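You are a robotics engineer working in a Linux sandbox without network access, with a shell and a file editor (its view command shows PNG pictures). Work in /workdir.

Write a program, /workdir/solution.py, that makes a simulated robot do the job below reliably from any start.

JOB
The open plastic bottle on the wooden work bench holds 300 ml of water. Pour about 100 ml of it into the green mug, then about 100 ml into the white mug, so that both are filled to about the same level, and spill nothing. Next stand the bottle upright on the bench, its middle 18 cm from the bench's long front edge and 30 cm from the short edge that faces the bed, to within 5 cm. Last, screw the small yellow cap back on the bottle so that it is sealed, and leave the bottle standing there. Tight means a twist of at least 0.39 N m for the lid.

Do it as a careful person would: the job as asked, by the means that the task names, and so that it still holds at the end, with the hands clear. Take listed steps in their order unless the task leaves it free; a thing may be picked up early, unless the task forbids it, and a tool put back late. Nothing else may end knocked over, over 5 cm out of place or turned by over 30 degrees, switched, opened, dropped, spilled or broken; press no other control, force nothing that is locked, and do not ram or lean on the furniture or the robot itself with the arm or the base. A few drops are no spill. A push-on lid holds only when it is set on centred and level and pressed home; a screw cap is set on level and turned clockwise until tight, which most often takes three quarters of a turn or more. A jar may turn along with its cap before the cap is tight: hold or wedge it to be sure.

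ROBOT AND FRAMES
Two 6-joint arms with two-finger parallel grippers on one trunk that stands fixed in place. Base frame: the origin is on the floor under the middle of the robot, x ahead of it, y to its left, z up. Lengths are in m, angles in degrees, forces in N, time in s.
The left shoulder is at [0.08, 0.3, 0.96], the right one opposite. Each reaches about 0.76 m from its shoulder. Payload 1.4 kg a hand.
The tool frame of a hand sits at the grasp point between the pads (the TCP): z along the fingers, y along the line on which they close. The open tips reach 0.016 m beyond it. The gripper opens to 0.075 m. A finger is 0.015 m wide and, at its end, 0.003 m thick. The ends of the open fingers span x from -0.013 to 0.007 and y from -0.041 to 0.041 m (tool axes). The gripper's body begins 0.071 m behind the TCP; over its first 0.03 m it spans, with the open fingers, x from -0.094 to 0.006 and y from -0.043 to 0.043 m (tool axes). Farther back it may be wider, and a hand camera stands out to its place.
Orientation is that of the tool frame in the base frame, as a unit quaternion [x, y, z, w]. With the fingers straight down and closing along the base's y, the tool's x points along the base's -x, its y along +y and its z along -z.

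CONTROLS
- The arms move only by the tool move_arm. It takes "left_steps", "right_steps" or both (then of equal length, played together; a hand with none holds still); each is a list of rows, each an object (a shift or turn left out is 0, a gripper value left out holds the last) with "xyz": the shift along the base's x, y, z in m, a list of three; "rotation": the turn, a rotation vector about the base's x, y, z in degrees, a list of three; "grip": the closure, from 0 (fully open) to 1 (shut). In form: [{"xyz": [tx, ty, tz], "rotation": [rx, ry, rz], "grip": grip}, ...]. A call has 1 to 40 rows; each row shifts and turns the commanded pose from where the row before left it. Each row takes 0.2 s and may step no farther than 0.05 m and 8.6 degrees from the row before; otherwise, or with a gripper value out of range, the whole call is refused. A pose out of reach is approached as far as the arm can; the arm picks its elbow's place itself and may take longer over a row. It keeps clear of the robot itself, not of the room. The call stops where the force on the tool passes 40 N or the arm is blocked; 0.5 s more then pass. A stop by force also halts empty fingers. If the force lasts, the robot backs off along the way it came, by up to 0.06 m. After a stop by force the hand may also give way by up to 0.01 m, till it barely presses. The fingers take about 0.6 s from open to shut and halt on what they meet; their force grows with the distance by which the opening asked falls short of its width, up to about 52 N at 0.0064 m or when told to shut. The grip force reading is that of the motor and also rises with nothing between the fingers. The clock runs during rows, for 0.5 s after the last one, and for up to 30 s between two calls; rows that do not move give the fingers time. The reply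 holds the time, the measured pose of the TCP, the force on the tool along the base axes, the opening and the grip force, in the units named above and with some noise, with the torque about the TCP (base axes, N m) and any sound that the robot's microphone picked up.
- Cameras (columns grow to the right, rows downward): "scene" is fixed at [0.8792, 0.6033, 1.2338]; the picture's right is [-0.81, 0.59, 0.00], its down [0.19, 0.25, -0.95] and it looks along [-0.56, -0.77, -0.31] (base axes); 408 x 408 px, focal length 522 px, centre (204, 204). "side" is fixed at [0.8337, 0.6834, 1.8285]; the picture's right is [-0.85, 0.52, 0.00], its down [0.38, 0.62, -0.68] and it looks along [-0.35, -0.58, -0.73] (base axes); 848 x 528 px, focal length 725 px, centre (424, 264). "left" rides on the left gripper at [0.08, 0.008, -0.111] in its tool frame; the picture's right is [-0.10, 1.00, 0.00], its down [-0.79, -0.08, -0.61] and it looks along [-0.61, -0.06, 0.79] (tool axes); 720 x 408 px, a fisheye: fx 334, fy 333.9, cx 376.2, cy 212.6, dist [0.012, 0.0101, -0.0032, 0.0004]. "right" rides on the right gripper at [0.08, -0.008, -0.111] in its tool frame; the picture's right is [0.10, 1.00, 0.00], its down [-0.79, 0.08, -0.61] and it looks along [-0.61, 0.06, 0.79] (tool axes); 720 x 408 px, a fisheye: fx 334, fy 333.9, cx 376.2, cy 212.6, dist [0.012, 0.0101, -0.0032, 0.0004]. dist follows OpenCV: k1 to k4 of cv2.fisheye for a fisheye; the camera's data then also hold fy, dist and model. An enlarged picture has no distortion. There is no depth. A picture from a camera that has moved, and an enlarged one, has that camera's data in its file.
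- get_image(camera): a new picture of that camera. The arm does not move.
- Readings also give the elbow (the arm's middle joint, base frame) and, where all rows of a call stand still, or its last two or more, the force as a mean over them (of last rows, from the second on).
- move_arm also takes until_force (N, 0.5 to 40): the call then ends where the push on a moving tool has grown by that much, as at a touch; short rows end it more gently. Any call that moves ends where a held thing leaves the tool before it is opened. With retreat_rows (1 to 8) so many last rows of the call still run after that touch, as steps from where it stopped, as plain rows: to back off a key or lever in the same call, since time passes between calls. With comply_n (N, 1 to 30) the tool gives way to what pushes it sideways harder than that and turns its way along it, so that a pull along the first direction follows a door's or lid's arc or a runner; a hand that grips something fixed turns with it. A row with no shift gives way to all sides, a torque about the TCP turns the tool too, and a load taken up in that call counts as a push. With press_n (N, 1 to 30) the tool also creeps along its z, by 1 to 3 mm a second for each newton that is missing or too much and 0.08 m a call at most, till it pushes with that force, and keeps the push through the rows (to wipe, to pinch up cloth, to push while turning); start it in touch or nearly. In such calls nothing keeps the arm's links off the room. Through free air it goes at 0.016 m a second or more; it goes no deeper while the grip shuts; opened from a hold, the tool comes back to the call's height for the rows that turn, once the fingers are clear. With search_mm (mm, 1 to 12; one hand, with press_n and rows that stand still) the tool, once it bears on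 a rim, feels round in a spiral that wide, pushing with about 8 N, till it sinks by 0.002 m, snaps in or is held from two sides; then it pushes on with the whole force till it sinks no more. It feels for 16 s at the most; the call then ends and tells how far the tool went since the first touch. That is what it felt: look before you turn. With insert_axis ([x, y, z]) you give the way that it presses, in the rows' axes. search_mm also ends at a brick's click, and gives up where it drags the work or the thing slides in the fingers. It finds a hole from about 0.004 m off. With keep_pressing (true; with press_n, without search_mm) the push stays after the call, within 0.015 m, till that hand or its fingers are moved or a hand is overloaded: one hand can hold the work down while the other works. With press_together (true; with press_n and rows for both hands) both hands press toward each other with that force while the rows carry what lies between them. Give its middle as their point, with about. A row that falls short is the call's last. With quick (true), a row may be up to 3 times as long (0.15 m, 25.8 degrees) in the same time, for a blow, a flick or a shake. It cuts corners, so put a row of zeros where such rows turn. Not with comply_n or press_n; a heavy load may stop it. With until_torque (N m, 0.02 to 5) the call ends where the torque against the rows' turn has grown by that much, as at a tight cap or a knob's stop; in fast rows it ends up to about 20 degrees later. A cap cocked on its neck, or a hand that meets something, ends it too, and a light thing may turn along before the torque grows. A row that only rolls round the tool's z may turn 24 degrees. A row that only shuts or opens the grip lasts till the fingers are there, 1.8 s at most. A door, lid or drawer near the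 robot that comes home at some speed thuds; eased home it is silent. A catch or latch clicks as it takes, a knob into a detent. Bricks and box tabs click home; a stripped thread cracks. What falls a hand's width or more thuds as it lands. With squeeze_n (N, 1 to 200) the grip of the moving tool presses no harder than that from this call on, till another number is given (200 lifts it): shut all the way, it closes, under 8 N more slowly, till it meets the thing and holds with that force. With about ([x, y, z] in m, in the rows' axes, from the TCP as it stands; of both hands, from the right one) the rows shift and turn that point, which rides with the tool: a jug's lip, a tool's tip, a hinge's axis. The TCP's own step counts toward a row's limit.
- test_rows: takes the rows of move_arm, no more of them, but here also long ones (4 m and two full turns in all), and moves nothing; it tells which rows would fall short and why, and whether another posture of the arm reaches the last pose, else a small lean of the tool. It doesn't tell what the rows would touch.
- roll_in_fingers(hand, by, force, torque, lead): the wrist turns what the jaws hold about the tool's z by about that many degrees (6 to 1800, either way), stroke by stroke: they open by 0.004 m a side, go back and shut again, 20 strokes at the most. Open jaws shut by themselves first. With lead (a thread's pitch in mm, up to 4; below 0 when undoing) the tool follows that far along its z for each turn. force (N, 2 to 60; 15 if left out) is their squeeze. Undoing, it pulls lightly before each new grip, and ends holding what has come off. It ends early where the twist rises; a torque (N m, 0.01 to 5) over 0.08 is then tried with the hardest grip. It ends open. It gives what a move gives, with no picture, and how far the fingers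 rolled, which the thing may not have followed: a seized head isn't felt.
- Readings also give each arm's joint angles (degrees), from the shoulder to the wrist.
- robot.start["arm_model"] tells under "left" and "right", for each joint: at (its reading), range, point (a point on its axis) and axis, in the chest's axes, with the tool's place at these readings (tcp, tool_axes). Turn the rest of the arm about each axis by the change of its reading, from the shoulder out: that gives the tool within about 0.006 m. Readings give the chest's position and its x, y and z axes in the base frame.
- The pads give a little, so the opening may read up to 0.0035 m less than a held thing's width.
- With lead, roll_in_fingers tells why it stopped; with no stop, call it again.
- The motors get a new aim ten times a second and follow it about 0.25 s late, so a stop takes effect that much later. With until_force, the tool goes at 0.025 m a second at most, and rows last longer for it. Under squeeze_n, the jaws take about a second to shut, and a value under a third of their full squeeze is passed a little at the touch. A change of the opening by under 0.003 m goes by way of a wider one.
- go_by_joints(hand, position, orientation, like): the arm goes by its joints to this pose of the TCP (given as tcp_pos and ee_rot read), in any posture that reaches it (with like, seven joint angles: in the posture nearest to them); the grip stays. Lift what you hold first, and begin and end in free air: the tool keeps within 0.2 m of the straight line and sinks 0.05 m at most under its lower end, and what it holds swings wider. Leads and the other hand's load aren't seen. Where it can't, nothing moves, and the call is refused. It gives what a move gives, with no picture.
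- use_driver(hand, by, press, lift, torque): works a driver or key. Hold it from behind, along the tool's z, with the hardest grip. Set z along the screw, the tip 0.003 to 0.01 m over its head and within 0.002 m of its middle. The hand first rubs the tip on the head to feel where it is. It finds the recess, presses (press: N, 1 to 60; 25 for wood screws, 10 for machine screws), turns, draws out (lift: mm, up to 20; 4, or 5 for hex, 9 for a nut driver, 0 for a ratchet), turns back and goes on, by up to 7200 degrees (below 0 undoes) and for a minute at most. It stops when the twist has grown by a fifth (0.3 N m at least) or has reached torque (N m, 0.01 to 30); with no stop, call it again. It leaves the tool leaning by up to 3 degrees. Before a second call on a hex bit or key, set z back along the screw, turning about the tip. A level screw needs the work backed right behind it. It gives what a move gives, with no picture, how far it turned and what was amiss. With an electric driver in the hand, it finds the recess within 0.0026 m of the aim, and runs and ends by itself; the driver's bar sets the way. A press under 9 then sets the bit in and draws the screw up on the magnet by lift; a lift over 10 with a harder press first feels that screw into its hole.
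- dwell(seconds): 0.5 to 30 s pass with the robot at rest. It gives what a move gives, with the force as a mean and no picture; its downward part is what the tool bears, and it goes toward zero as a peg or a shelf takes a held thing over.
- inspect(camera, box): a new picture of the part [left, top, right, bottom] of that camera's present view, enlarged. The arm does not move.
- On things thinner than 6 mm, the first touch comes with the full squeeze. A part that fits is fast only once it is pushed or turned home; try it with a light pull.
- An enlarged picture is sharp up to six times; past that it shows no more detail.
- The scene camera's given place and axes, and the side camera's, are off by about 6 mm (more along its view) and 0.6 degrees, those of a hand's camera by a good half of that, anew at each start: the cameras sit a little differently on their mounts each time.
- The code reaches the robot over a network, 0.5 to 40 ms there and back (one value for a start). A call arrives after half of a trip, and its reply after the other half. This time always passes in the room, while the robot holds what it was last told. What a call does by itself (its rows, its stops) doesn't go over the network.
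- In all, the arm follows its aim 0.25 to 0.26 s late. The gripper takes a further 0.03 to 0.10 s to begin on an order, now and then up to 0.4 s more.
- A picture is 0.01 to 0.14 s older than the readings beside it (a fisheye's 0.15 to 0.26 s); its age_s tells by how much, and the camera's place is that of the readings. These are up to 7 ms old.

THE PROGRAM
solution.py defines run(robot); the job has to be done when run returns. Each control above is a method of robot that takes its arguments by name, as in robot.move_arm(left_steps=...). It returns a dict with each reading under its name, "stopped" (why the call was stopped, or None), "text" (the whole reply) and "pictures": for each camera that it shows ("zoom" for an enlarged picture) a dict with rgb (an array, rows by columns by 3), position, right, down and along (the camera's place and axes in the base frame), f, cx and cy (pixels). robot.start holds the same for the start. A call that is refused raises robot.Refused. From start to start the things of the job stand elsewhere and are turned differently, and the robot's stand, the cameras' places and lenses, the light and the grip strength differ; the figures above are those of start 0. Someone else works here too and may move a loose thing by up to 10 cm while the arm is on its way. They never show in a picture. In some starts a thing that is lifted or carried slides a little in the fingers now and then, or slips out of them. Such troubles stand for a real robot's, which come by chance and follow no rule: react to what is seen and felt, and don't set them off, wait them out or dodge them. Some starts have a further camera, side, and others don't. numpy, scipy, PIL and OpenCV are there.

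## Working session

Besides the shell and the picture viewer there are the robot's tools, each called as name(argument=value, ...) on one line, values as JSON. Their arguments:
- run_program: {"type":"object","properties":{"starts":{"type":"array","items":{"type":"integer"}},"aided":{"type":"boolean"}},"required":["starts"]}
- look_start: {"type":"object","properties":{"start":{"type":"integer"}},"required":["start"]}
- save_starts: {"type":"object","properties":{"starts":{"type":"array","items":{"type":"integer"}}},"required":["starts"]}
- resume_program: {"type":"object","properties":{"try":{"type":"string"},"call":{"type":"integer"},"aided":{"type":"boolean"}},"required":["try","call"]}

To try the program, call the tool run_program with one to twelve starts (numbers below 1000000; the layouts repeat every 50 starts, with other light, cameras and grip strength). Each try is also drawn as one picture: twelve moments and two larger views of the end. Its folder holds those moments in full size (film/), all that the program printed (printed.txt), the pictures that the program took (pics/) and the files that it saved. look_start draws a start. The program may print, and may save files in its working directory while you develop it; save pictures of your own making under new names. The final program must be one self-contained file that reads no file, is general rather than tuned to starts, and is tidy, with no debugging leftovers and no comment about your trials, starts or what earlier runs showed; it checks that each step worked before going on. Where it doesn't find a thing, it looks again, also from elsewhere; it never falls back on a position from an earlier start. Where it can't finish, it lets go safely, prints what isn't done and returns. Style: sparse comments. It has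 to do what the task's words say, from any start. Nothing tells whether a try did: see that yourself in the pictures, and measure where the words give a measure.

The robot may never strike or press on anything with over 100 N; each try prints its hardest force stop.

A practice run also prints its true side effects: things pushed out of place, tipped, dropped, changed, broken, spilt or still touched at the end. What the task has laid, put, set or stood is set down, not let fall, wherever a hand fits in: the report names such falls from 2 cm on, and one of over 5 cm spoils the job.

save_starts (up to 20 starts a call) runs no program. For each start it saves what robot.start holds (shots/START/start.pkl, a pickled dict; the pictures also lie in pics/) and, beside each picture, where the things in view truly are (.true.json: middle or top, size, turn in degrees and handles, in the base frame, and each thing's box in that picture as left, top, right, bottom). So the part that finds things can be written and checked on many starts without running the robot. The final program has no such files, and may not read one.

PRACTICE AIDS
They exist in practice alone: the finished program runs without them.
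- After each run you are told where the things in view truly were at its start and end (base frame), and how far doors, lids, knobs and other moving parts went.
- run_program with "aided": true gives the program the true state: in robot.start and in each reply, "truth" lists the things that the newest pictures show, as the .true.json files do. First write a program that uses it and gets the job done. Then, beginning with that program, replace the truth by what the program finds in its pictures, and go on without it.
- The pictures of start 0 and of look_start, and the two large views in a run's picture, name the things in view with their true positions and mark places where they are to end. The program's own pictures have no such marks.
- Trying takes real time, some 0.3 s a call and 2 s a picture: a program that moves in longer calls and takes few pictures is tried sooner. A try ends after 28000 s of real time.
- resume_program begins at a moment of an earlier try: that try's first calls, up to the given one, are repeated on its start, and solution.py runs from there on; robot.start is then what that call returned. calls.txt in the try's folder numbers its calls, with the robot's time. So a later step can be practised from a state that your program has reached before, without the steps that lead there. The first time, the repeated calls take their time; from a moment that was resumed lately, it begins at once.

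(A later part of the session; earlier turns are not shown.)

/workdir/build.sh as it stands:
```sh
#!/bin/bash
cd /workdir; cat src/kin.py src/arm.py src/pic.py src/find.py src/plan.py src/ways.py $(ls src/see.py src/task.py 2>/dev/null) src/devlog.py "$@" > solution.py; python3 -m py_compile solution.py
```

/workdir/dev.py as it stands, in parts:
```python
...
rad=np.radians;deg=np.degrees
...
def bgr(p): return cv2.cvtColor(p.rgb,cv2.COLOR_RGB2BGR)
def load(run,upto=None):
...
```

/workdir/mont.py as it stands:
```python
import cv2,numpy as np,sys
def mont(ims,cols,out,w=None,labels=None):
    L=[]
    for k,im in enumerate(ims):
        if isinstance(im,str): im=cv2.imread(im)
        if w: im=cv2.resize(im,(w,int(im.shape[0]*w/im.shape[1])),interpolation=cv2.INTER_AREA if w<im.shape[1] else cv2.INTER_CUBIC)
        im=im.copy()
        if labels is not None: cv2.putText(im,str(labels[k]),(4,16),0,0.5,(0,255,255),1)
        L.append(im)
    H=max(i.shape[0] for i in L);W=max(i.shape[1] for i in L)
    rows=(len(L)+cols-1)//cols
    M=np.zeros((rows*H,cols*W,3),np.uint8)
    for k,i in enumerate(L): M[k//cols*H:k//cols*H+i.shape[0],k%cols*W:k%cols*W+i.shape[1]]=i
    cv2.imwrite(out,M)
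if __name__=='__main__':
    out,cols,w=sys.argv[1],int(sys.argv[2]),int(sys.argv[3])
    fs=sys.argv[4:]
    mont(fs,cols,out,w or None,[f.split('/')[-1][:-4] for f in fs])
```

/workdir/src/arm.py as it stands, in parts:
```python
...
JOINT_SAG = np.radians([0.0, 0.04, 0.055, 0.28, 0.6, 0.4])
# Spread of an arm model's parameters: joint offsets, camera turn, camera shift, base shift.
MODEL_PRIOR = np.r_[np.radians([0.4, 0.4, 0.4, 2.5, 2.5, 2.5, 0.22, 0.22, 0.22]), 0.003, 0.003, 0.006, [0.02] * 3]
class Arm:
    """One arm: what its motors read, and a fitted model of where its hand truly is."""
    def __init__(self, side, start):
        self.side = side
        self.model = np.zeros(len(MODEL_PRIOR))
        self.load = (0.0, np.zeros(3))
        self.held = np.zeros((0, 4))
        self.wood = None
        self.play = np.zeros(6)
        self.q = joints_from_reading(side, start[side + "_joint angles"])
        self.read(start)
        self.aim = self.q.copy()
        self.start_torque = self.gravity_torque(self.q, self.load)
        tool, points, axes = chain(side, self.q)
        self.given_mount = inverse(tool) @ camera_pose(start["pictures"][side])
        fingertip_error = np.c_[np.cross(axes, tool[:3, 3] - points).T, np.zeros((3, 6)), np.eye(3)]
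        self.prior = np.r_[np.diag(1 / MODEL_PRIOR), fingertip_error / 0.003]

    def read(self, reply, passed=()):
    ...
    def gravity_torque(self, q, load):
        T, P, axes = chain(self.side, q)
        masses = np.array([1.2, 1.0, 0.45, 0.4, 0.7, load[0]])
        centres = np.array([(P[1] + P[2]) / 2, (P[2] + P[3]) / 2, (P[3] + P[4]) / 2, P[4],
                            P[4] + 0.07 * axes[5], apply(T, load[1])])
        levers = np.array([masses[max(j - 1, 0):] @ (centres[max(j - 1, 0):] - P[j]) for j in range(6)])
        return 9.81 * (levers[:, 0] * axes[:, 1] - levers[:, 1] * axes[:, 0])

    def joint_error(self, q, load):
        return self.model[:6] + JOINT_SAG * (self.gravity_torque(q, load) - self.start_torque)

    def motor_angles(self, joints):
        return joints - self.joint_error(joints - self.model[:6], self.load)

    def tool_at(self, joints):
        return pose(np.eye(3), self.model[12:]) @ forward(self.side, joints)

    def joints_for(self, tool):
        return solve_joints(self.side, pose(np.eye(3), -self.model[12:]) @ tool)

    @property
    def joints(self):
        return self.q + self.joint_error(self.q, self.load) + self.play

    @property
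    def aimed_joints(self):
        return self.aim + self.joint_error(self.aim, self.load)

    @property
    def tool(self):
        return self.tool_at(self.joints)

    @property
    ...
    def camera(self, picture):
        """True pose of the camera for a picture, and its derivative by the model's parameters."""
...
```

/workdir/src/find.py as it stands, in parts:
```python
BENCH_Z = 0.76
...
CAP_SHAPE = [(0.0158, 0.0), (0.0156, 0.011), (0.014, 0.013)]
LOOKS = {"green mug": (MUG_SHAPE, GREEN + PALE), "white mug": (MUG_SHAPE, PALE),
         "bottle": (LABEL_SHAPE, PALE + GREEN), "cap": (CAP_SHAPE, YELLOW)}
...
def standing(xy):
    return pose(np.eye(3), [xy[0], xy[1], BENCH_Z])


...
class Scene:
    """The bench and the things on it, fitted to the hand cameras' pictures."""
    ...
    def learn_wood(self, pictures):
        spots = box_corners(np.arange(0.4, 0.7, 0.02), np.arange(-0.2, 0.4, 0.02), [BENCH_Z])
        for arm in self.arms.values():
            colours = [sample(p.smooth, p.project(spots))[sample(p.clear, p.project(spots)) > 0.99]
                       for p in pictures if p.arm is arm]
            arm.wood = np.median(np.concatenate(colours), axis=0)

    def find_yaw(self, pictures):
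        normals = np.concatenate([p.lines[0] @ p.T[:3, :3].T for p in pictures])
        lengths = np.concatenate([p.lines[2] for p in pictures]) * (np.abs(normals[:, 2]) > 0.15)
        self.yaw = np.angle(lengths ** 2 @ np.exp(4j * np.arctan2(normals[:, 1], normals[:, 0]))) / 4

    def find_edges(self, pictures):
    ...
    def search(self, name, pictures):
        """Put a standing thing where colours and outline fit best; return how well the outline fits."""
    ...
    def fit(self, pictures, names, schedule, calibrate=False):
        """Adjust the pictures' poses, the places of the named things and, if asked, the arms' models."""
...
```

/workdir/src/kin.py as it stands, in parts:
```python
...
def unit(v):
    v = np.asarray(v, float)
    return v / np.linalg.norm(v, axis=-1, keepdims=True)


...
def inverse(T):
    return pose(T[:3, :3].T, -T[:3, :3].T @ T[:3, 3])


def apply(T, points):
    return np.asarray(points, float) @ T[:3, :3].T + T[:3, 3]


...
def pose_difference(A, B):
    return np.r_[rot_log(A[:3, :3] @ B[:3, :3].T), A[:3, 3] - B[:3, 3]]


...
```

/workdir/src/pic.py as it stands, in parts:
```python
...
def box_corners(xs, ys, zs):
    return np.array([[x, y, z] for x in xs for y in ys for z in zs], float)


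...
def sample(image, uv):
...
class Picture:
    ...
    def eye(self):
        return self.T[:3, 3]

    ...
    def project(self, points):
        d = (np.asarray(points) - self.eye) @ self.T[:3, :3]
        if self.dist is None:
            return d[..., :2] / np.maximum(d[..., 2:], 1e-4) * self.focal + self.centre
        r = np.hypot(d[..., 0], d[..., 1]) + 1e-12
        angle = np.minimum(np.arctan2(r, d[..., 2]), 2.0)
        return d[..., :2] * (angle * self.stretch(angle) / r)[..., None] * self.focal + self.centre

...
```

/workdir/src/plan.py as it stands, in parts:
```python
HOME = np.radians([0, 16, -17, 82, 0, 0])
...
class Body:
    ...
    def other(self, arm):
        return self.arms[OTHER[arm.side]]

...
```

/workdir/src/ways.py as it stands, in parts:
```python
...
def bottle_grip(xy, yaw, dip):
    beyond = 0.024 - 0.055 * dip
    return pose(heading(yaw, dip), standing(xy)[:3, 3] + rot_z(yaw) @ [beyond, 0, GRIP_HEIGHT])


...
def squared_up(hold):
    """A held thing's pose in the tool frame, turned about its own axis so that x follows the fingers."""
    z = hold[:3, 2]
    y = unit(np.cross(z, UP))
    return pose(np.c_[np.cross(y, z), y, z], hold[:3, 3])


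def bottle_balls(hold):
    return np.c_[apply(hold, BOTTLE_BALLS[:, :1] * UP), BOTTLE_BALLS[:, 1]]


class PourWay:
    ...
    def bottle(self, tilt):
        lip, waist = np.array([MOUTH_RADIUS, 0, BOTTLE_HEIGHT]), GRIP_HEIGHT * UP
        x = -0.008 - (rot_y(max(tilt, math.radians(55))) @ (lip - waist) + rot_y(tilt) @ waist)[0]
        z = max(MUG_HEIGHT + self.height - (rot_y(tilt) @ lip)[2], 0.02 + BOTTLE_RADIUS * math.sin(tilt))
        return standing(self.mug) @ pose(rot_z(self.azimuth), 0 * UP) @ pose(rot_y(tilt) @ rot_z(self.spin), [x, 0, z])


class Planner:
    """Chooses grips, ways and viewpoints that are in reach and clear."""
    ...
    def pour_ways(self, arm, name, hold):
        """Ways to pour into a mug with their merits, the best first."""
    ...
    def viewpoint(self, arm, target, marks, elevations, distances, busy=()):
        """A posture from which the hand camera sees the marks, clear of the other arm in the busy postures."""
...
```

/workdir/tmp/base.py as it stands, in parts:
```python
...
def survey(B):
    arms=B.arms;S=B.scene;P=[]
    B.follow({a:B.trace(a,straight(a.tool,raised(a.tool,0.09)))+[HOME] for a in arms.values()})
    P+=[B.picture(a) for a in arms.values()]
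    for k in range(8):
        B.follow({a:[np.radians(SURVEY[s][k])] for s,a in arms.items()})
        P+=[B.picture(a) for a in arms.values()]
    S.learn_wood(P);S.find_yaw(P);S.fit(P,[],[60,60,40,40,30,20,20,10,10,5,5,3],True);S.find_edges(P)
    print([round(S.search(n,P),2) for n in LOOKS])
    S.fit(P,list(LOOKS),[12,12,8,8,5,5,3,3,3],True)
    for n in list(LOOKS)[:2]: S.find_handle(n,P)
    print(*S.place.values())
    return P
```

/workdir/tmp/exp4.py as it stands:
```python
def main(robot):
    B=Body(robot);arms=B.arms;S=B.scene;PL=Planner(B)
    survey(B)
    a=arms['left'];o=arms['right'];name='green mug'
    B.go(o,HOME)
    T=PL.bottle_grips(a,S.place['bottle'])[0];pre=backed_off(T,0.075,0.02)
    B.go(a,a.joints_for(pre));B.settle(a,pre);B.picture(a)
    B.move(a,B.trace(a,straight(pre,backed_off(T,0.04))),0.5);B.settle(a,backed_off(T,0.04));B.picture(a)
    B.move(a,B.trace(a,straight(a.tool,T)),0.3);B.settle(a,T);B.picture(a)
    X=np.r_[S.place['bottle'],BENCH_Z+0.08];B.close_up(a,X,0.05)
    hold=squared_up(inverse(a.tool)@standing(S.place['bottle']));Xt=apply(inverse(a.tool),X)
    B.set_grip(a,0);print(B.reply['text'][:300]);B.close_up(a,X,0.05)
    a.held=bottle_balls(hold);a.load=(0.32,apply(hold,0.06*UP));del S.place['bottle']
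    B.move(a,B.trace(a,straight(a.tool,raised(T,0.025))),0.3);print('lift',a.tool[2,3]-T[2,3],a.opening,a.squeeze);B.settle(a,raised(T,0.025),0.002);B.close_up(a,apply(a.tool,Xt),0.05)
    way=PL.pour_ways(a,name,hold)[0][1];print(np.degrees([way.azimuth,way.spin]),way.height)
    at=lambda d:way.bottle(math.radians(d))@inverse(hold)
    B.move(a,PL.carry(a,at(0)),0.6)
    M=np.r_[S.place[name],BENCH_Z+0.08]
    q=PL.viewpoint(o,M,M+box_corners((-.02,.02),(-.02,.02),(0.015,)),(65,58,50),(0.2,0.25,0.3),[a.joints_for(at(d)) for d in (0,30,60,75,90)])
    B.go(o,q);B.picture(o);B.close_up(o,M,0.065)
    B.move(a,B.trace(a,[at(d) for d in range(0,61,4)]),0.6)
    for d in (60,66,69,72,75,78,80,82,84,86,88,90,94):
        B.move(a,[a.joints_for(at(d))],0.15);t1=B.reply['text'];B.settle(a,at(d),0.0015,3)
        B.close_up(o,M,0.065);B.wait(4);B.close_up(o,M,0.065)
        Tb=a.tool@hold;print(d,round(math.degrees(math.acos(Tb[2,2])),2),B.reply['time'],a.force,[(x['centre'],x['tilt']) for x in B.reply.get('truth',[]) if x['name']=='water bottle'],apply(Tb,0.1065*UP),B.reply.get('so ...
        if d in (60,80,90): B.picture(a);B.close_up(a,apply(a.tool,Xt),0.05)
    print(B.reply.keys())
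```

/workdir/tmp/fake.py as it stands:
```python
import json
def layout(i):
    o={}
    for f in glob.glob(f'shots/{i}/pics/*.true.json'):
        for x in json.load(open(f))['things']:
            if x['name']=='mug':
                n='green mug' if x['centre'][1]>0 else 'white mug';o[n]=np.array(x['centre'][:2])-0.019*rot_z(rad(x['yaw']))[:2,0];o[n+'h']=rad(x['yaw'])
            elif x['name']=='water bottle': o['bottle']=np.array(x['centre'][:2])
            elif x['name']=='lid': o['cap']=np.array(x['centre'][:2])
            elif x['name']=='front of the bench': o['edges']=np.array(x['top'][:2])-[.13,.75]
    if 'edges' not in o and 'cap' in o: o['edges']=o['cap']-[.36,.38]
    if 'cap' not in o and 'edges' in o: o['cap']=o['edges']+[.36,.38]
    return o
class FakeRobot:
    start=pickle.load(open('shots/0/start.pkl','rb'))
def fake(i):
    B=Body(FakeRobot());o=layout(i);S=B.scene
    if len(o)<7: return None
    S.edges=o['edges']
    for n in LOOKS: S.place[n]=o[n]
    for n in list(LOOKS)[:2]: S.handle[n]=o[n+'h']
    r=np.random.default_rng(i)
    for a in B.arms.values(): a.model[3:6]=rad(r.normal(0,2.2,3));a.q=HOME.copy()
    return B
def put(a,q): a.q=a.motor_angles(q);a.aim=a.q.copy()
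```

```bash
cd /workdir && ls runs/008_start10/pics/*.png | tail -7; python3 mont.py tmp/m.png 3 600 $(ls runs/008_start10/pics/*.png | tail -6); cat > tmp/t7.py <<'EOF'
exec(open('dev.py').read())
L=pickle.load(open(sys.argv[1]+'/log.pkl','rb'));s=sys.argv[2]
a=Arm(s,L[0][2])
for k,(n,kw,o) in enumerate(L):
    if 'left_tcp_pos' in o: a.read(o)
    if k>=int(sys.argv[3]) and n=='move_arm' and s+'_steps' in kw:
        no=o['notes'];ld=(0.32,np.array([0.03,0,0.0]))
        print(k,len(kw[s+'_steps']),deg(a.q-no['aim'][s]).round(2),(a.gravity_torque(a.q,ld)-a.gravity_torque(a.q,(0,ld[1]))).round(2),no['tool'][s][2,3].round(4),a.force,a.torque,a.opening)
EOF
python3 tmp/t7.py runs/008_start10 left 33
```

```text
runs/008_start10/pics/033_right.png
runs/008_start10/pics/042_left.png
runs/008_start10/pics/046_left.png
runs/008_start10/pics/054_left.png
runs/008_start10/pics/055_zoom.png
runs/008_start10/pics/057_zoom.png
runs/008_start10/pics/063_zoom.png
33 1 [ 0.15 -0.38  0.    0.23  0.   -0.15] [ 0.    1.45  1.06  0.65 -0.   -0.  ] 0.8707 [0.  0.6 1.3] [-0.03  0.    0.01] 0.075
34 1 [ 0.13 -0.28  0.15  0.12  0.03 -0.07] [ 0.    1.45  1.06  0.65 -0.   -0.  ] 0.8707 [-1.9  1.1  0. ] [-0.04 -0.03  0.01] 0.075
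36 4 [-0.05 -0.72  0.37 -0.1   0.11  0.03] [ 0.    1.57  1.08  0.66 -0.   -0.  ] 0.8568 [-4.8  2.2  2.4] [-0.03 -0.02 -0.06] 0.075
37 1 [-0.06 -0.85  0.41  0.27  0.18  0.1 ] [ 0.    1.56  1.07  0.65 -0.   -0.  ] 0.8519 [-2.7  1.4  2.8] [-0.03 -0.09  0.  ] 0.075
39 8 [ 0.02 -0.78  0.37  0.15  0.02 -0.07] [ 0.    1.69  1.15  0.66 -0.   -0.  ] 0.8567 [-2.3  0.7  2.7] [0.07 0.04 0.03] 0.075
40 1 [-0.11 -0.5   0.45  0.17  0.19 -0.  ] [ 0.    1.69  1.13  0.65 -0.   -0.  ] 0.849 [-4.2  1.8  2.8] [-0.05 -0.02 -0.02] 0.075
41 1 [-0.11 -0.34  0.12  0.33  0.26 -0.11] [ 0.    1.7   1.14  0.65 -0.   -0.  ] 0.8517 [-2.4  0.6  0.6] [-0.02 -0.06 -0.01] 0.075
42 1 [-0.16 -0.17 -0.17  0.43  0.33 -0.14] [ 0.    1.7   1.14  0.65 -0.   -0.  ] 0.8517 [-0.1  0.2  0.3] [ 0.02 -0.02 -0.01] 0.075
43 1 [-0.14  0.   -0.46  0.53  0.38 -0.07] [ 0.    1.7   1.14  0.65 -0.   -0.  ] 0.8517 [-0.4 -0.4 -0.4] [-0.01 -0.02  0.02] 0.075
44 1 [-0.19  0.19 -0.75  0.64  0.48 -0.18] [ 0.    1.7   1.14  0.65 -0.   -0.  ] 0.8517 [ 0.9  0.  -0.1] [-0.02 -0.03 -0.01] 0.075
47 2 [-0.06  0.17 -0.55  0.23  0.16  0.02] [ 0.    1.7   1.14  0.66 -0.   -0.  ] 0.8521 [ 0.5 -0.1  0.5] [ 0.01 -0.01 -0.01] 0.0536
49 4 [-0.05  1.81  0.09  1.93 -0.17  0.13] [ 0.    1.67  1.14  0.63 -0.   -0.  ] 0.8526 [ 4.  -2.  -5.2] [-0.06 -0.13 -0.02] 0.0536
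50 1 [-0.04  2.18  0.46  3.53  0.12  0.01] [ 0.    1.67  1.16  0.63 -0.   -0.  ] 0.8625 [ 1.2 -0.1 -4.8] [ 0.   -0.11  0.  ] 0.0536
51 1 [-0.05  1.91  0.79  4.65  0.27 -0.02] [ 0.    1.68  1.17  0.64 -0.   -0.  ] 0.8715 [ 5.4 -2.8 -8. ] [-0.07 -0.08  0.01] 0.0536
52 1 [-0.19  1.65  1.15  4.52  0.34 -0.05] [ 0.    1.69  1.19  0.66 -0.   -0.  ] 0.8771 [-0.9  0.1 -2.2] [ 0.08  0.11 -0.04] 0.0536
54 25 [ 0.19  0.33  0.24  3.48 -1.05 -0.01] [ 0.    1.07  0.82  0.5  -0.13 -0.01] 0.8577 [ 0.9 -0.5  0. ] [ 0.07  0.01 -0.07] 0.0536
```

View /workdir/tmp/m.png

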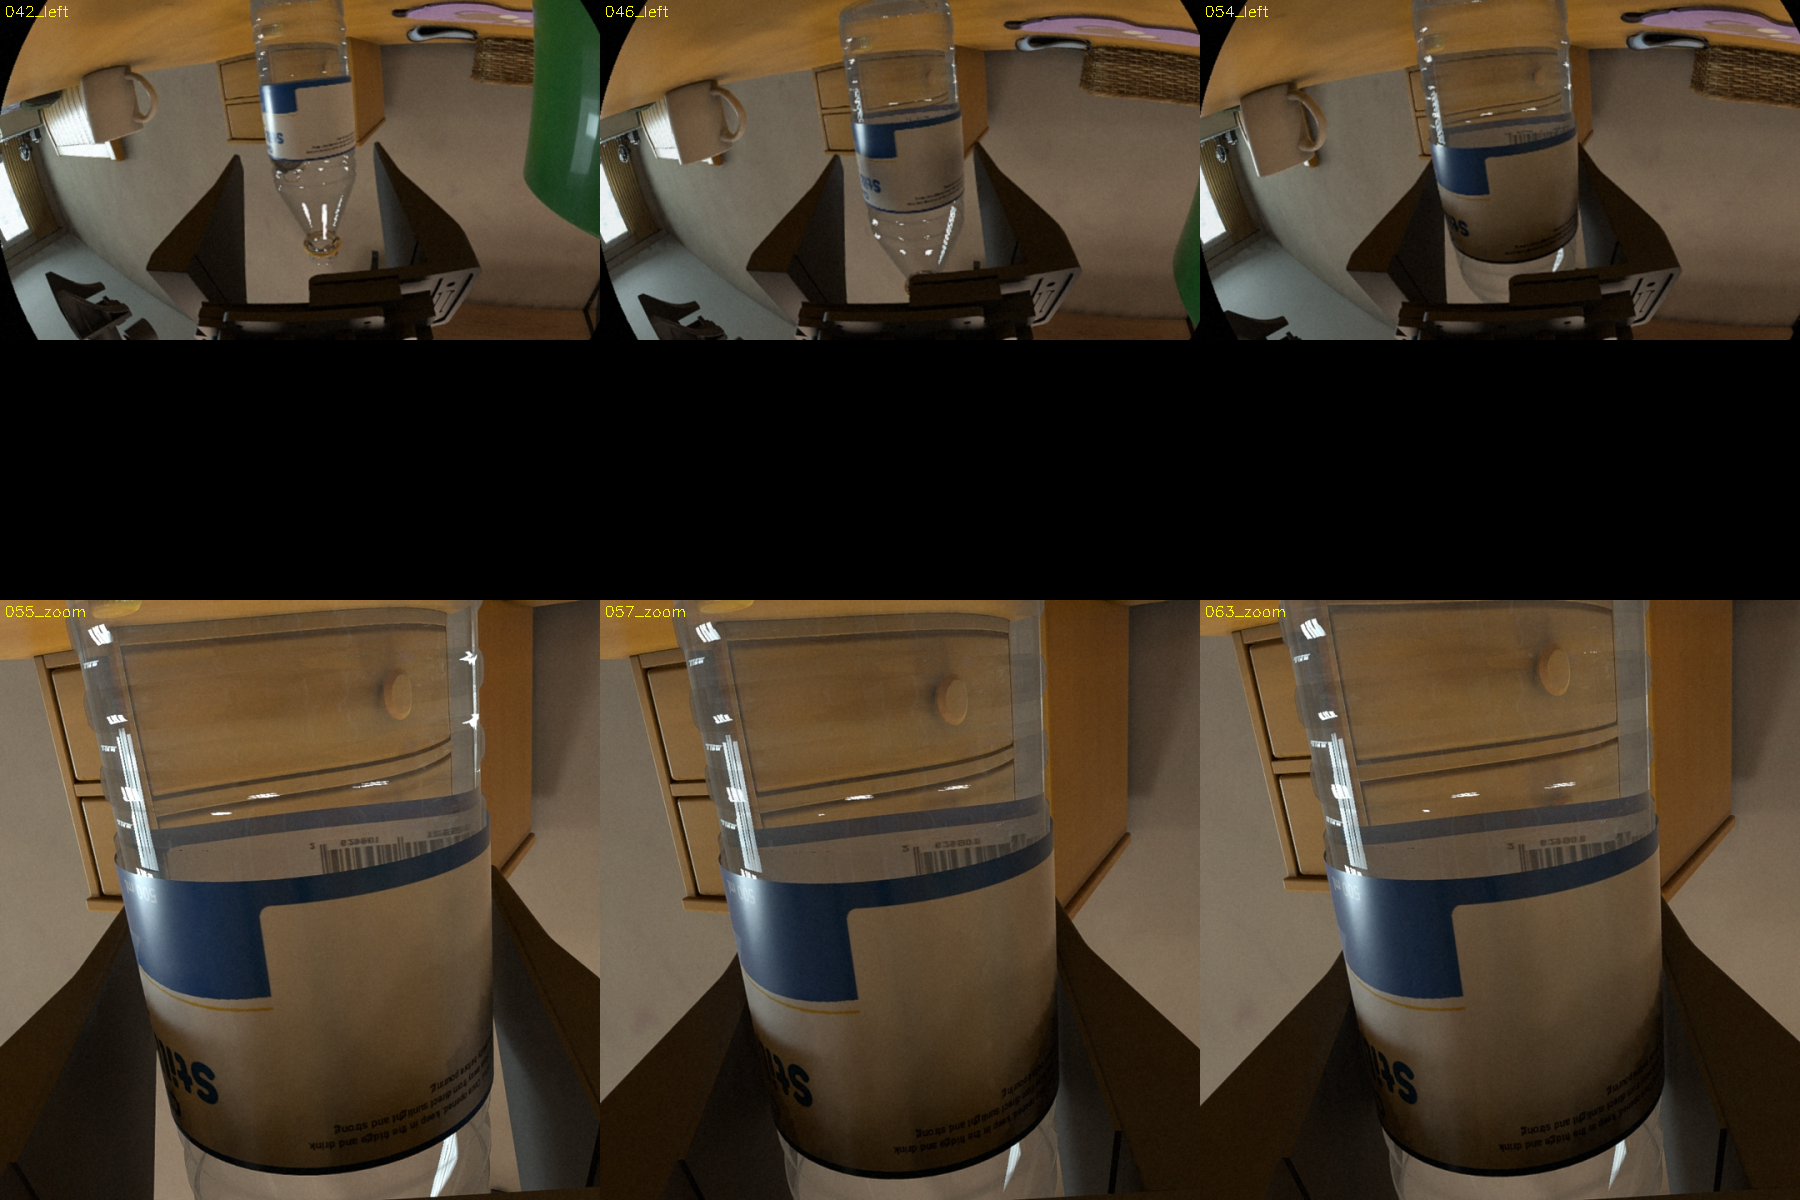

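```bash
cd /workdir
python3 - <<'EOF'
s=open('src/arm.py').read()
s=s.replace('''    def motor_angles(self, joints):
        return joints - self.joint_error(joints - self.model[:6], self.load)
''','''    def motor_angles(self, joints):
        """What to ask of the motors so that the loaded arm comes to rest at these joint angles."""
        q = joints - self.model[:6]
        burden = self.gravity_torque(joints, self.load) - self.gravity_torque(joints, NO_LOAD)
        return joints - self.joint_error(q, self.load) - burden / JOINT_STIFFNESS
''').replace("self.load = (0.0, np.zeros(3))","self.load = NO_LOAD").replace("# Spread of an arm","JOINT_STIFFNESS = np.array([80.0, 80.0, 80.0, 9.5, 9.5, 9.5])\nNO_LOAD = (0.0, np.zeros(3))\n# Spread of an arm")
s=s.replace('''    @property
    def aimed_joints(self):
        return self.aim + self.joint_error(self.aim, self.load)

''','')
open('src/arm.py','w').write(s)
EOF
sed -i 's/def put(a,q): a.q=a.motor_angles(q)/def put(a,q): a.q=q-a.joint_error(q,a.load)/' tmp/fake.py
cat > tmp/t6.py <<'EOF'
exec(open('dev.py').read());exec(open('tmp/fake.py').read())
t=time.time()
for i in range(0,50,2):
    B=fake(i)
    PL=Planner(B);S=B.scene;o=f'{i:2d}'
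    hold=squared_up(inverse(bottle_grip((0,0),0,rad(16)))@standing((0,0)));del S.place['bottle']
    for n in list(LOOKS)[:2]:
        o+=f" | {n[0]} {S.place[n].round(2)}"
        for s,a in B.arms.items():
            w=PL.pour_ways(a,n,hold)
            if not w: o+=f' {s[0]}  - ';continue
            way=w[0][1];at=lambda d:way.bottle(math.radians(d))@inverse(hold);a.held=bottle_balls(hold);put(a,a.joints_for(at(0)));M=np.r_[S.place[n],BENCH_Z+0.08]
            ob=B.other(a);q=PL.viewpoint(ob,M,M+box_corners((-.02,.02),(-.02,.02),(0.015,)),(65,55,45,35,25,15),(0.2,0.27,0.35,0.45),[a.joints_for(at(d)) for d in (30,60,75,90)])
            if q is None: o+=f' {s[0]} none'
            else: d=(ob.tool_at(q)@ob.mount)[:3,3]-M;o+=f' {s[0]} {deg(math.asin(unit(d)[2])):.0f}/{np.linalg.norm(d):.2f}'
            a.held=np.zeros((0,4));a.q=HOME.copy()
    print(o)
print(time.time()-t)
EOF
python3 tmp/t6.py
```

```text
 0 | g [0.45 0.16] l 45/0.45 r 65/0.27 | w [ 0.39 -0.24] l 65/0.27 r 15/0.45
 2 | g [0.44 0.18] l 45/0.35 r 45/0.35 | w [ 0.45 -0.05] l 65/0.27 r 65/0.27
 4 | g [0.38 0.27] l 65/0.27 r 65/0.27 | w [ 0.47 -0.25] l 55/0.35 r none
 6 | g [0.56 0.27] l 45/0.27 r  -  | w [ 0.54 -0.24] l  -  r 35/0.45
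 8 | g [0.47 0.21] l 45/0.35 r 65/0.27 | w [ 0.47 -0.25] l 65/0.27 r 35/0.45
10 | g [0.48 0.23] l 45/0.45 r 65/0.27 | w [ 0.56 -0.24] l  -  r 45/0.27
12 | g [0.45 0.29] l 35/0.35 r 65/0.27 | w [ 0.44 -0.25] l 65/0.27 r 45/0.35
14 | g [0.41 0.11] l 65/0.27 r 65/0.27 | w [ 0.46 -0.26] l 45/0.35 r 65/0.27
16 | g [0.48 0.23] l 45/0.45 r 65/0.27 | w [ 0.46 -0.18] l 65/0.27 r 45/0.45
18 | g [0.4  0.26] l 45/0.45 r 65/0.27 | w [ 0.41 -0.16] l 65/0.27 r 45/0.35
20 | g [0.46 0.1 ] l 55/0.35 r 65/0.27 | w [ 0.49 -0.23] l 65/0.27 r 55/0.27
22 | g [0.36 0.24] l 65/0.27 r 65/0.27 | w [ 0.53 -0.15] l 65/0.27 r 55/0.27
24 | g [0.43 0.27] l 55/0.27 r 65/0.27 | w [ 0.45 -0.13] l 55/0.35 r 45/0.45
26 | g [0.37 0.16] l 55/0.45 r 65/0.27 | w [ 0.41 -0.14] l 65/0.27 r 45/0.45
28 | g [0.53 0.23] l 35/0.20 r 45/0.45 | w [ 0.57 -0.09] l 55/0.35 r 45/0.35
30 | g [0.55 0.08] l 55/0.27 r 65/0.27 | w [ 0.42 -0.2 ] l 65/0.27 r 55/0.35
32 | g [0.34 0.14] l 65/0.27 r 65/0.27 | w [ 0.38 -0.16] l 65/0.27 r 65/0.27
34 | g [0.37 0.24] l 65/0.27 r 65/0.27 | w [ 0.36 -0.17] l 65/0.27 r 65/0.27
36 | g [0.4  0.24] l 45/0.35 r 65/0.27 | w [ 0.52 -0.25] l  -  r 55/0.27
38 | g [0.48 0.23] l 45/0.45 r 65/0.27 | w [ 0.45 -0.15] l 55/0.35 r 65/0.27
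40 | g [0.42 0.26] l 45/0.35 r 65/0.27 | w [ 0.57 -0.14] l 65/0.27 r 45/0.45
42 | g [0.47 0.13] l 55/0.35 r 55/0.35 | w [ 0.58 -0.17] l 65/0.27 r 45/0.35
44 | g [0.48 0.27] l 55/0.27 r 65/0.27 | w [ 0.57 -0.24] l  -  r 15/0.45
46 | g [0.41 0.17] l 65/0.27 r 65/0.27 | w [ 0.4  -0.22] l 65/0.27 r 65/0.27
48 | g [0.47 0.29] l 25/0.45 r 35/0.35 | w [ 0.41 -0.18] l 65/0.27 r 65/0.27
40.28609561920166
```

```bash
cd /workdir && sed -i "s/a=arms\['left'\];o=arms\['right'\]/a=arms['right'];o=arms['left']/; s/(65,58,50),(0.2,0.25,0.3)/(65,58,50,45),(0.22,0.27,0.35)/; s/B.set_grip(a,0);print(B.reply\['text'\]\[:300\])/B.set_grip(a,0,squeeze_n=25);print(a.opening,a.squeeze)/" tmp/exp4.py && sed -i 's/print(\[round(S.search(n,P),2) for n in LOOKS\])/print(*[round(S.search(n,P),2) for n in LOOKS])/' tmp/base.py && ./build.sh tmp/base.py tmp/exp4.py
```

```text
(no output)
```

run_program(starts=[10], aided=true)

```text
start 10: the program ran to its end; ended at 175 s after 137 calls; force stops 0; side effects: water bottle tipped; water bottle is still touched; picture: runs/009_start10/film.png
truly, at the start (base frame, m): water bottle middle [0.563, 0.071, 0.866], turned -37.0 degrees; mug middle [0.477, 0.252, 0.807], turned 98.0 degrees; mug middle [0.571, -0.222, 0.807], turned 59.0 degrees; front of the bench top [0.46, 0.4, 0.76], turned -90.0 degrees; purple sleep mask middle [0.701, 0.23, 0.763], its own corners [[0.669, 0.305, 0.763], [0.641, 0.174, 0.763], [0.728, 0.158, 0.763], [0.755, 0.285, 0.763]], 91% lying open; purple sleep mask middle [0.696, 0.5, 0.763], its own corners [[0.64, 0.56, 0.763], [0.659, 0.428, 0.763], [0.746, 0.441, 0.763], [0.728, 0.57, 0.763]], 91% lying open; lid middle [0.69, 0.03, 0.766], turned -90.0 degrees
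truly, at the end (base frame, m): water bottle middle [0.534, 0.141, 0.918], turned 35.0 degrees; mug middle [0.477, 0.252, 0.807], turned 98.0 degrees; mug middle [0.571, -0.222, 0.807], turned 59.0 degrees; front of the bench top [0.46, 0.4, 0.76], turned -90.0 degrees; lid middle [0.69, 0.03, 0.766], turned -90.0 degrees; purple sleep mask middle [0.701, 0.23, 0.763], its own corners [[0.669, 0.305, 0.763], [0.641, 0.174, 0.763], [0.728, 0.158, 0.763], [0.755, 0.285, 0.763]], 91% lying open; blue sleep mask middle [0.848, 0.167, 0.768], its own corners [[0.897, 0.169, 0.763], [0.897, 0.169, 0.768], [0.812, 0.19, 0.768], [0.812, 0.191, 0.763]], 46% lying open; purple sleep mask middle [0.696, 0.5, 0.763], its own corners [[0.64, 0.56, 0.763], [0.659, 0.428, 0.763], [0.746, 0.441, 0.763], [0.728, 0.57, 0.763]], 91% lying open
truly, parts that move: right bench drawer slides from 0 (shut) to 390 (open) mm: 0 at the start, 0 to 0 on the way, 0 at the end
0.86 0.86 0.64 0.5
[0.4816 0.2357] [ 0.5633 -0.2406] [0.5661 0.07  ] [0.6913 0.0272]
0.0586 20.7
lift 0.016271678378066312 0.0586 20.7
[120. -60.] 0.042
60 59.83 84.8 [-4.6 -5.3 -2.2] [([0.532, 0.145, 0.862], 60)] [0.5341 0.1438 0.8599] None
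66 66.06 93.6 [ 0.4 -1.2 -2.3] [([0.535, 0.144, 0.87], 66)] [0.5375 0.1418 0.8681] None
69 69.24 101.0 [-2.4 -3.5 -1.4] [([0.534, 0.141, 0.873], 70)] [0.5373 0.1392 0.8707] None
72 72.03 107.6 [-1.9 -3.1 -3.3] [([0.536, 0.139, 0.878], 72)] [0.5393 0.1373 0.876 ] None
75 75.13 113.7 [-2.7 -4.  -2.8] [([0.535, 0.138, 0.883], 75)] [0.5383 0.1358 0.8808] None
78 78.14 121.7 [-2.8 -4.  -2.4] [([0.535, 0.139, 0.891], 78)] [0.5389 0.1364 0.8886] None
80 80.02 127.9 [-3.9 -5.5 -3.1] [([0.537, 0.137, 0.894], 80)] [0.5402 0.1351 0.8922] None
82 82.2 135.5 [-3.5 -4.7 -2. ] [([0.536, 0.139, 0.897], 82)] [0.5389 0.1365 0.8944] None
84 84.4 143.1 [-3.9 -5.3 -2.3] [([0.536, 0.137, 0.901], 85)] [0.5396 0.1343 0.8987] None
86 86.09 150.7 [-4.1 -5.5 -2.5] [([0.535, 0.14, 0.906], 87)] [0.5388 0.137  0.904 ] None
88 88.16 158.3 [-2.5 -4.7 -2.3] [([0.536, 0.139, 0.911], 89)] [0.5398 0.1359 0.9088] None
90 90.13 166.3 [-2.6 -3.8 -1.3] [([0.535, 0.139, 0.915], 91)] [0.539  0.1366 0.9128] None
94 94.16 174.9 [ 0.7  1.4 -0.6] [([0.534, 0.141, 0.918], 95)] [0.5381 0.1381 0.9154] None
dict_keys(['stopped', 'text', 'time', 'left_tcp_pos', 'left_ee_rot', 'left_ft_force', 'left_mean force', 'left_wrist_torque', 'left_grip_width', 'left_grasp_force', 'left_joint angles', 'left_elbow', 'right_tcp_pos', 'right_ee_rot', 'right_ft_force', 'right_mean force', 'right_wrist_torque', 'right_grip_width', 'right_grasp_force', 'right_joint angles', 'right_elbow', 'chest position', 'chest axes', 'truth', 'pictures'])
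```

```bash
cd /workdir && cat > tmp/t8.py <<'EOF'
exec(open('dev.py').read())
arms,P,truth,L=load('runs/009_start10')
Z=[p for p in P if p.dist is None and p.arm.side=='left']
D=[0]+[f'{d}{s}' for d in (60,66,69,72,75,78,80,82,84,86,88,90,94) for s in 'ab']
sel=[0,2,6,7,8,9,10,11,12,14,16,18,20,22,24,26]
def br(p): im=bgr(p);return (255*(im/np.percentile(im,99.7)).clip(0,1)).astype(np.uint8)
mont([br(Z[k]) for k in sel],4,'tmp/m.png',440,[D[k] for k in sel])
import re
print({re.sub(r'[-\d.]+','#',l) for n,kw,o in L for l in o.get('text','').split('\n')})
EOF
python3 tmp/t8.py
```

```text
{'left_wrist_torque: [#, #, #]', 'right_wrist_torque: [#, #, #]', 'chest axes: [[#, #, #], [#, #, #], [#, #, #]]', 'right_grip_width: #', "right joints allow a turn about the tool's z of: [#, #]", '# times; it has an f, cx and cy of its own', 'right_ft_force: [#, #, #]', 'right_grasp_force: #', 'right_mean force: [#, #, #]', 'right_joint angles: [#, #, #, #, #, #, #]', 'taken', 'left_tcp_pos: [#, #, #]', 'left_grasp_force: #', 'left_elbow: [#, #, #]', 'right_ee_rot: [#, #, #, #]', "left joints allow a turn about the tool's z of: [#, #]", 'left_ee_rot: [#, #, #, #]', 'time: #', 'left_ft_force: [#, #, #]', 'right_elbow: [#, #, #]', 'left_grip_width: #', 'chest position: [#, #, #]', 'left_joint angles: [#, #, #, #, #, #, #]', 'left_mean force: [#, #, #]', 'right_tcp_pos: [#, #, #]'}
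```

View /workdir/tmp/m.png

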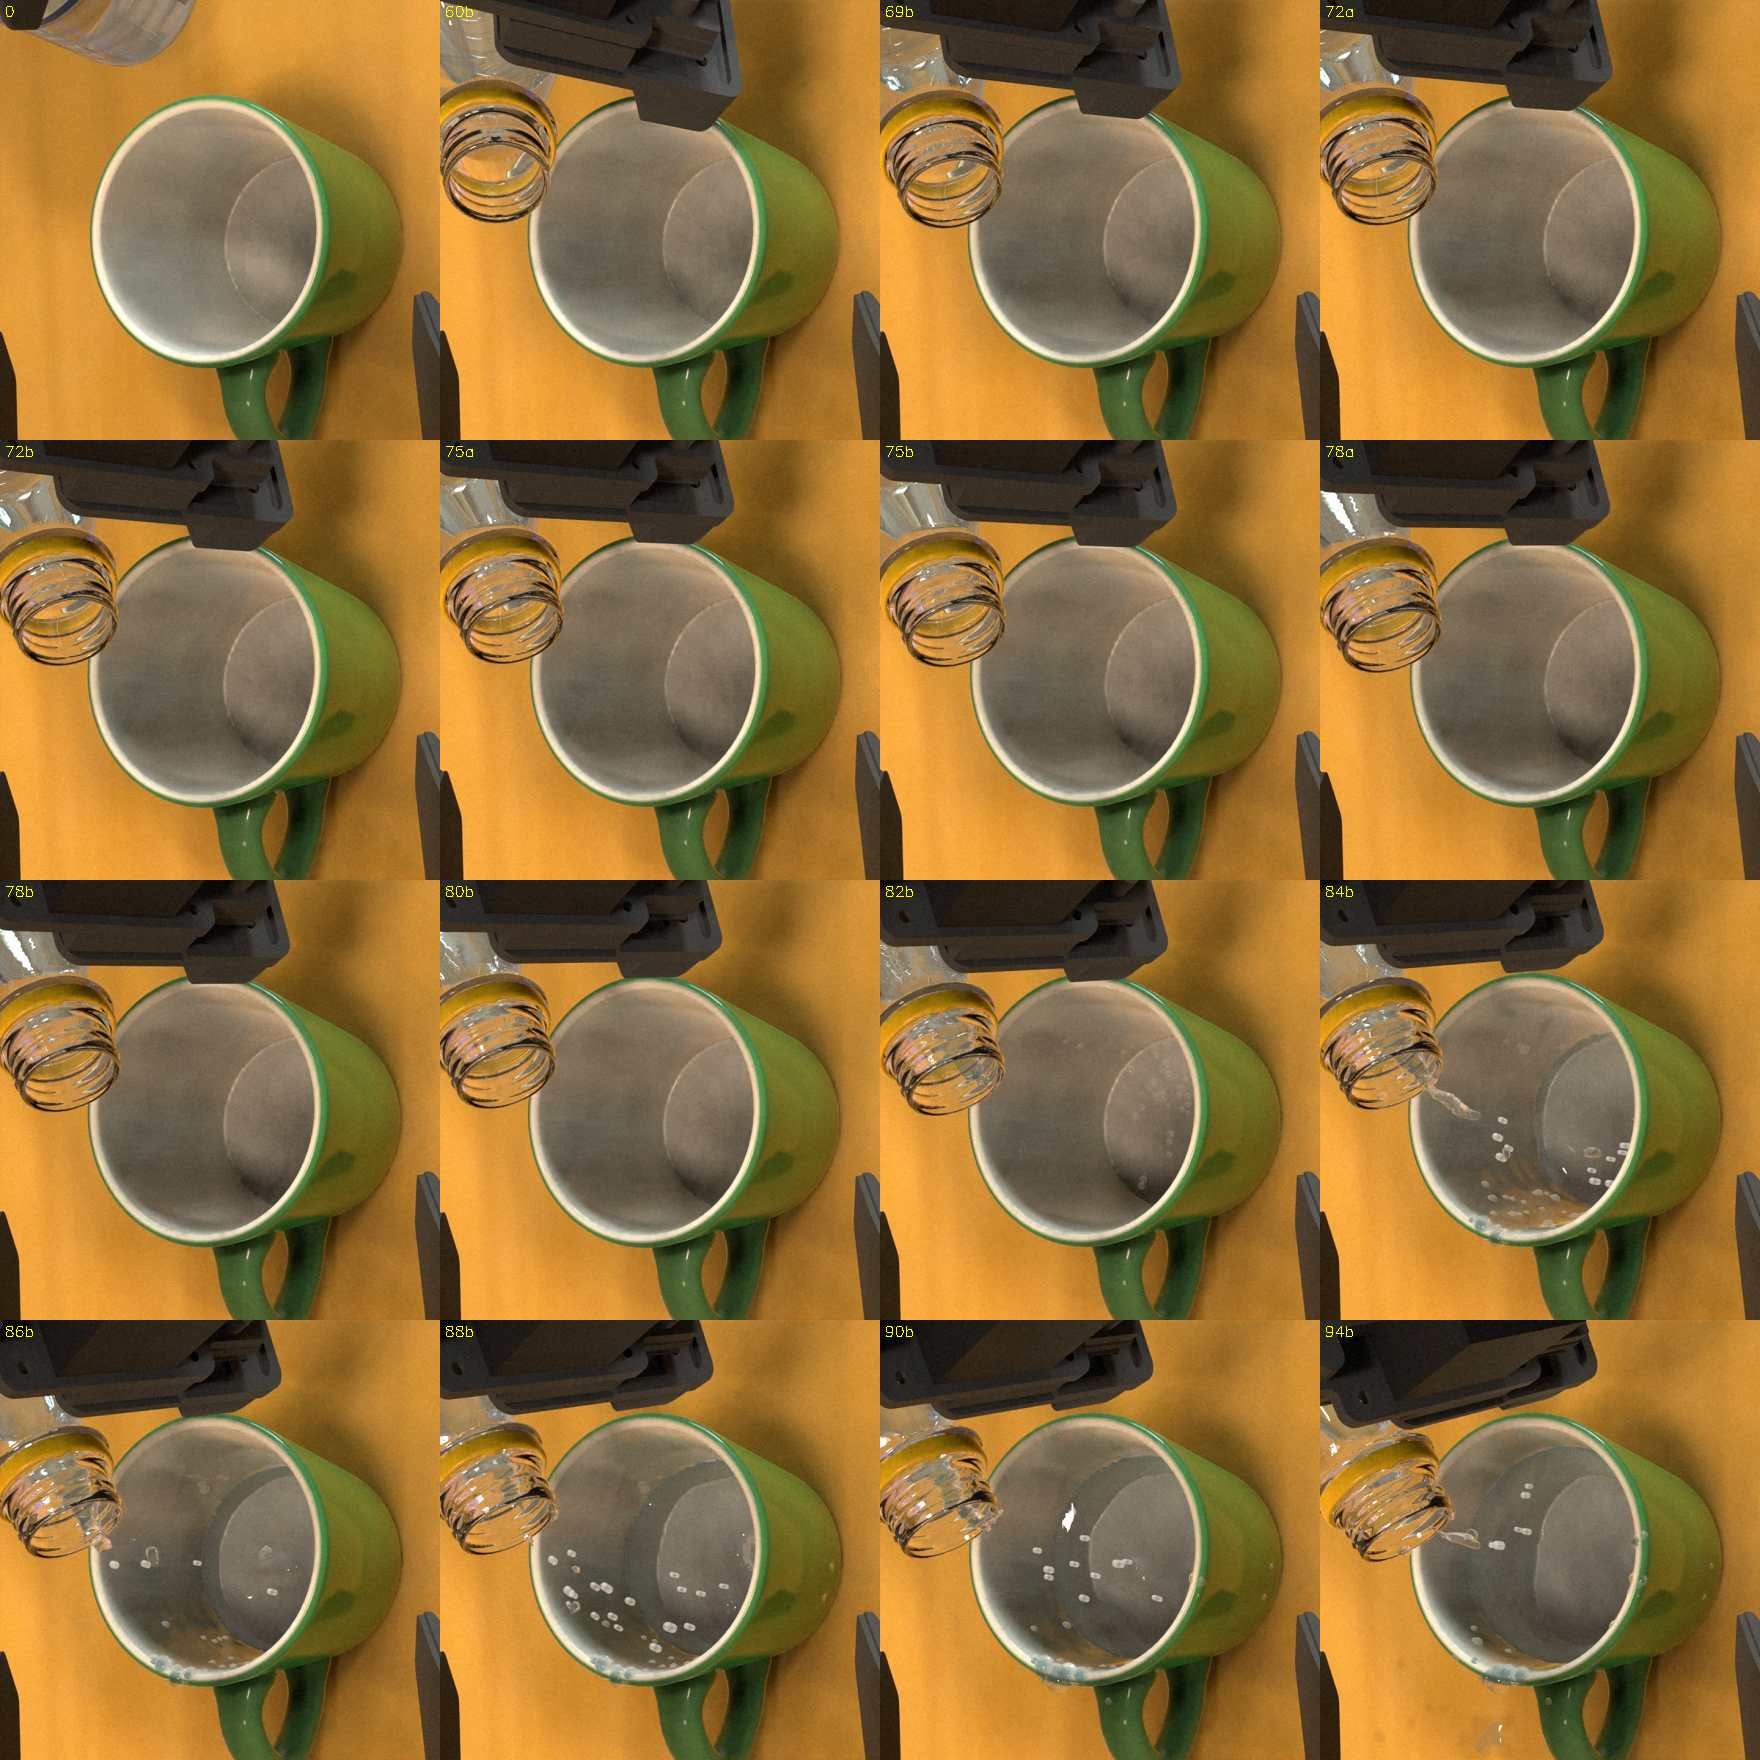

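```bash
cd /workdir
cat >> dev.py <<'EOF'
def calibrate(arms,P,n=18):
    Q=P[:n];S=Scene(arms);S.learn_wood(Q);S.find_yaw(Q);S.fit(Q,[],[60,60,40,40,30,20,20,10,10,5,5,3],True);S.find_edges(Q)
    for k in LOOKS: S.search(k,Q)
    S.fit(Q,list(LOOKS),[12,12,8,8,5,5,3,3,3],True)
    for p in P[n:]: p.T=p.arm.camera(p)[0]
    return S
def br(im,g=1.0):
    if not isinstance(im,np.ndarray): im=bgr(im)
    return (255*(im/np.percentile(im,99.7)).clip(0,1)**g).astype(np.uint8)
EOF
cat > tmp/t8.py <<'EOF'
exec(open('dev.py').read())
arms,P,truth,L=load('runs/009_start10');S=calibrate(arms,P)
Z=[p for p in P if p.dist is None and p.arm.side=='left']
D=[0]+[f'{d}{s}' for d in (60,66,69,72,75,78,80,82,84,86,88,90,94) for s in 'ab']
T0=Z[0].T.copy();S.edges=None;print(S.place['green mug']);print(S.fit([Z[0]],['green mug'],[20,12,8,5,3,3,3]),pose_difference(Z[0].T,T0),S.place['green mug'])
xy=S.place['green mug'];away=math.atan2(*(xy-Z[0].eye[:2])[::-1]);ims=[]
for p in Z:
    p.T=Z[0].T
    a,z=np.meshgrid(away+rad(np.linspace(-100,100,280)),np.arange(0.1,-0.005,-0.00025))
    im=br(sample(bgr(p),p.project(apply(standing(xy),np.dstack([0.0345*np.cos(a),0.0345*np.sin(a),z])))))
    for zz in range(0,100,10): y=(100-zz)*4;cv2.line(im,(0,y),(10,y),(0,255,255));cv2.line(im,(138,y),(142,y),(0,255,255));cv2.putText(im,str(zz),(12,y+4),0,0.35,(0,255,255))
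    ims.append(im)
sel=[14]+list(range(16,27))
mont([ims[k] for k in sel],6,'tmp/m.png',None,[D[k] for k in sel])
pickle.dump((arms,P,truth,S),open('/tmp/r9.pkl','wb'))
EOF
python3 tmp/t8.py
```

```text
[0.482 0.236]
{'green mug': array([0.542, 0.979])} [ 0.002  0.003  0.    -0.     0.    -0.004] [0.478 0.236]
```

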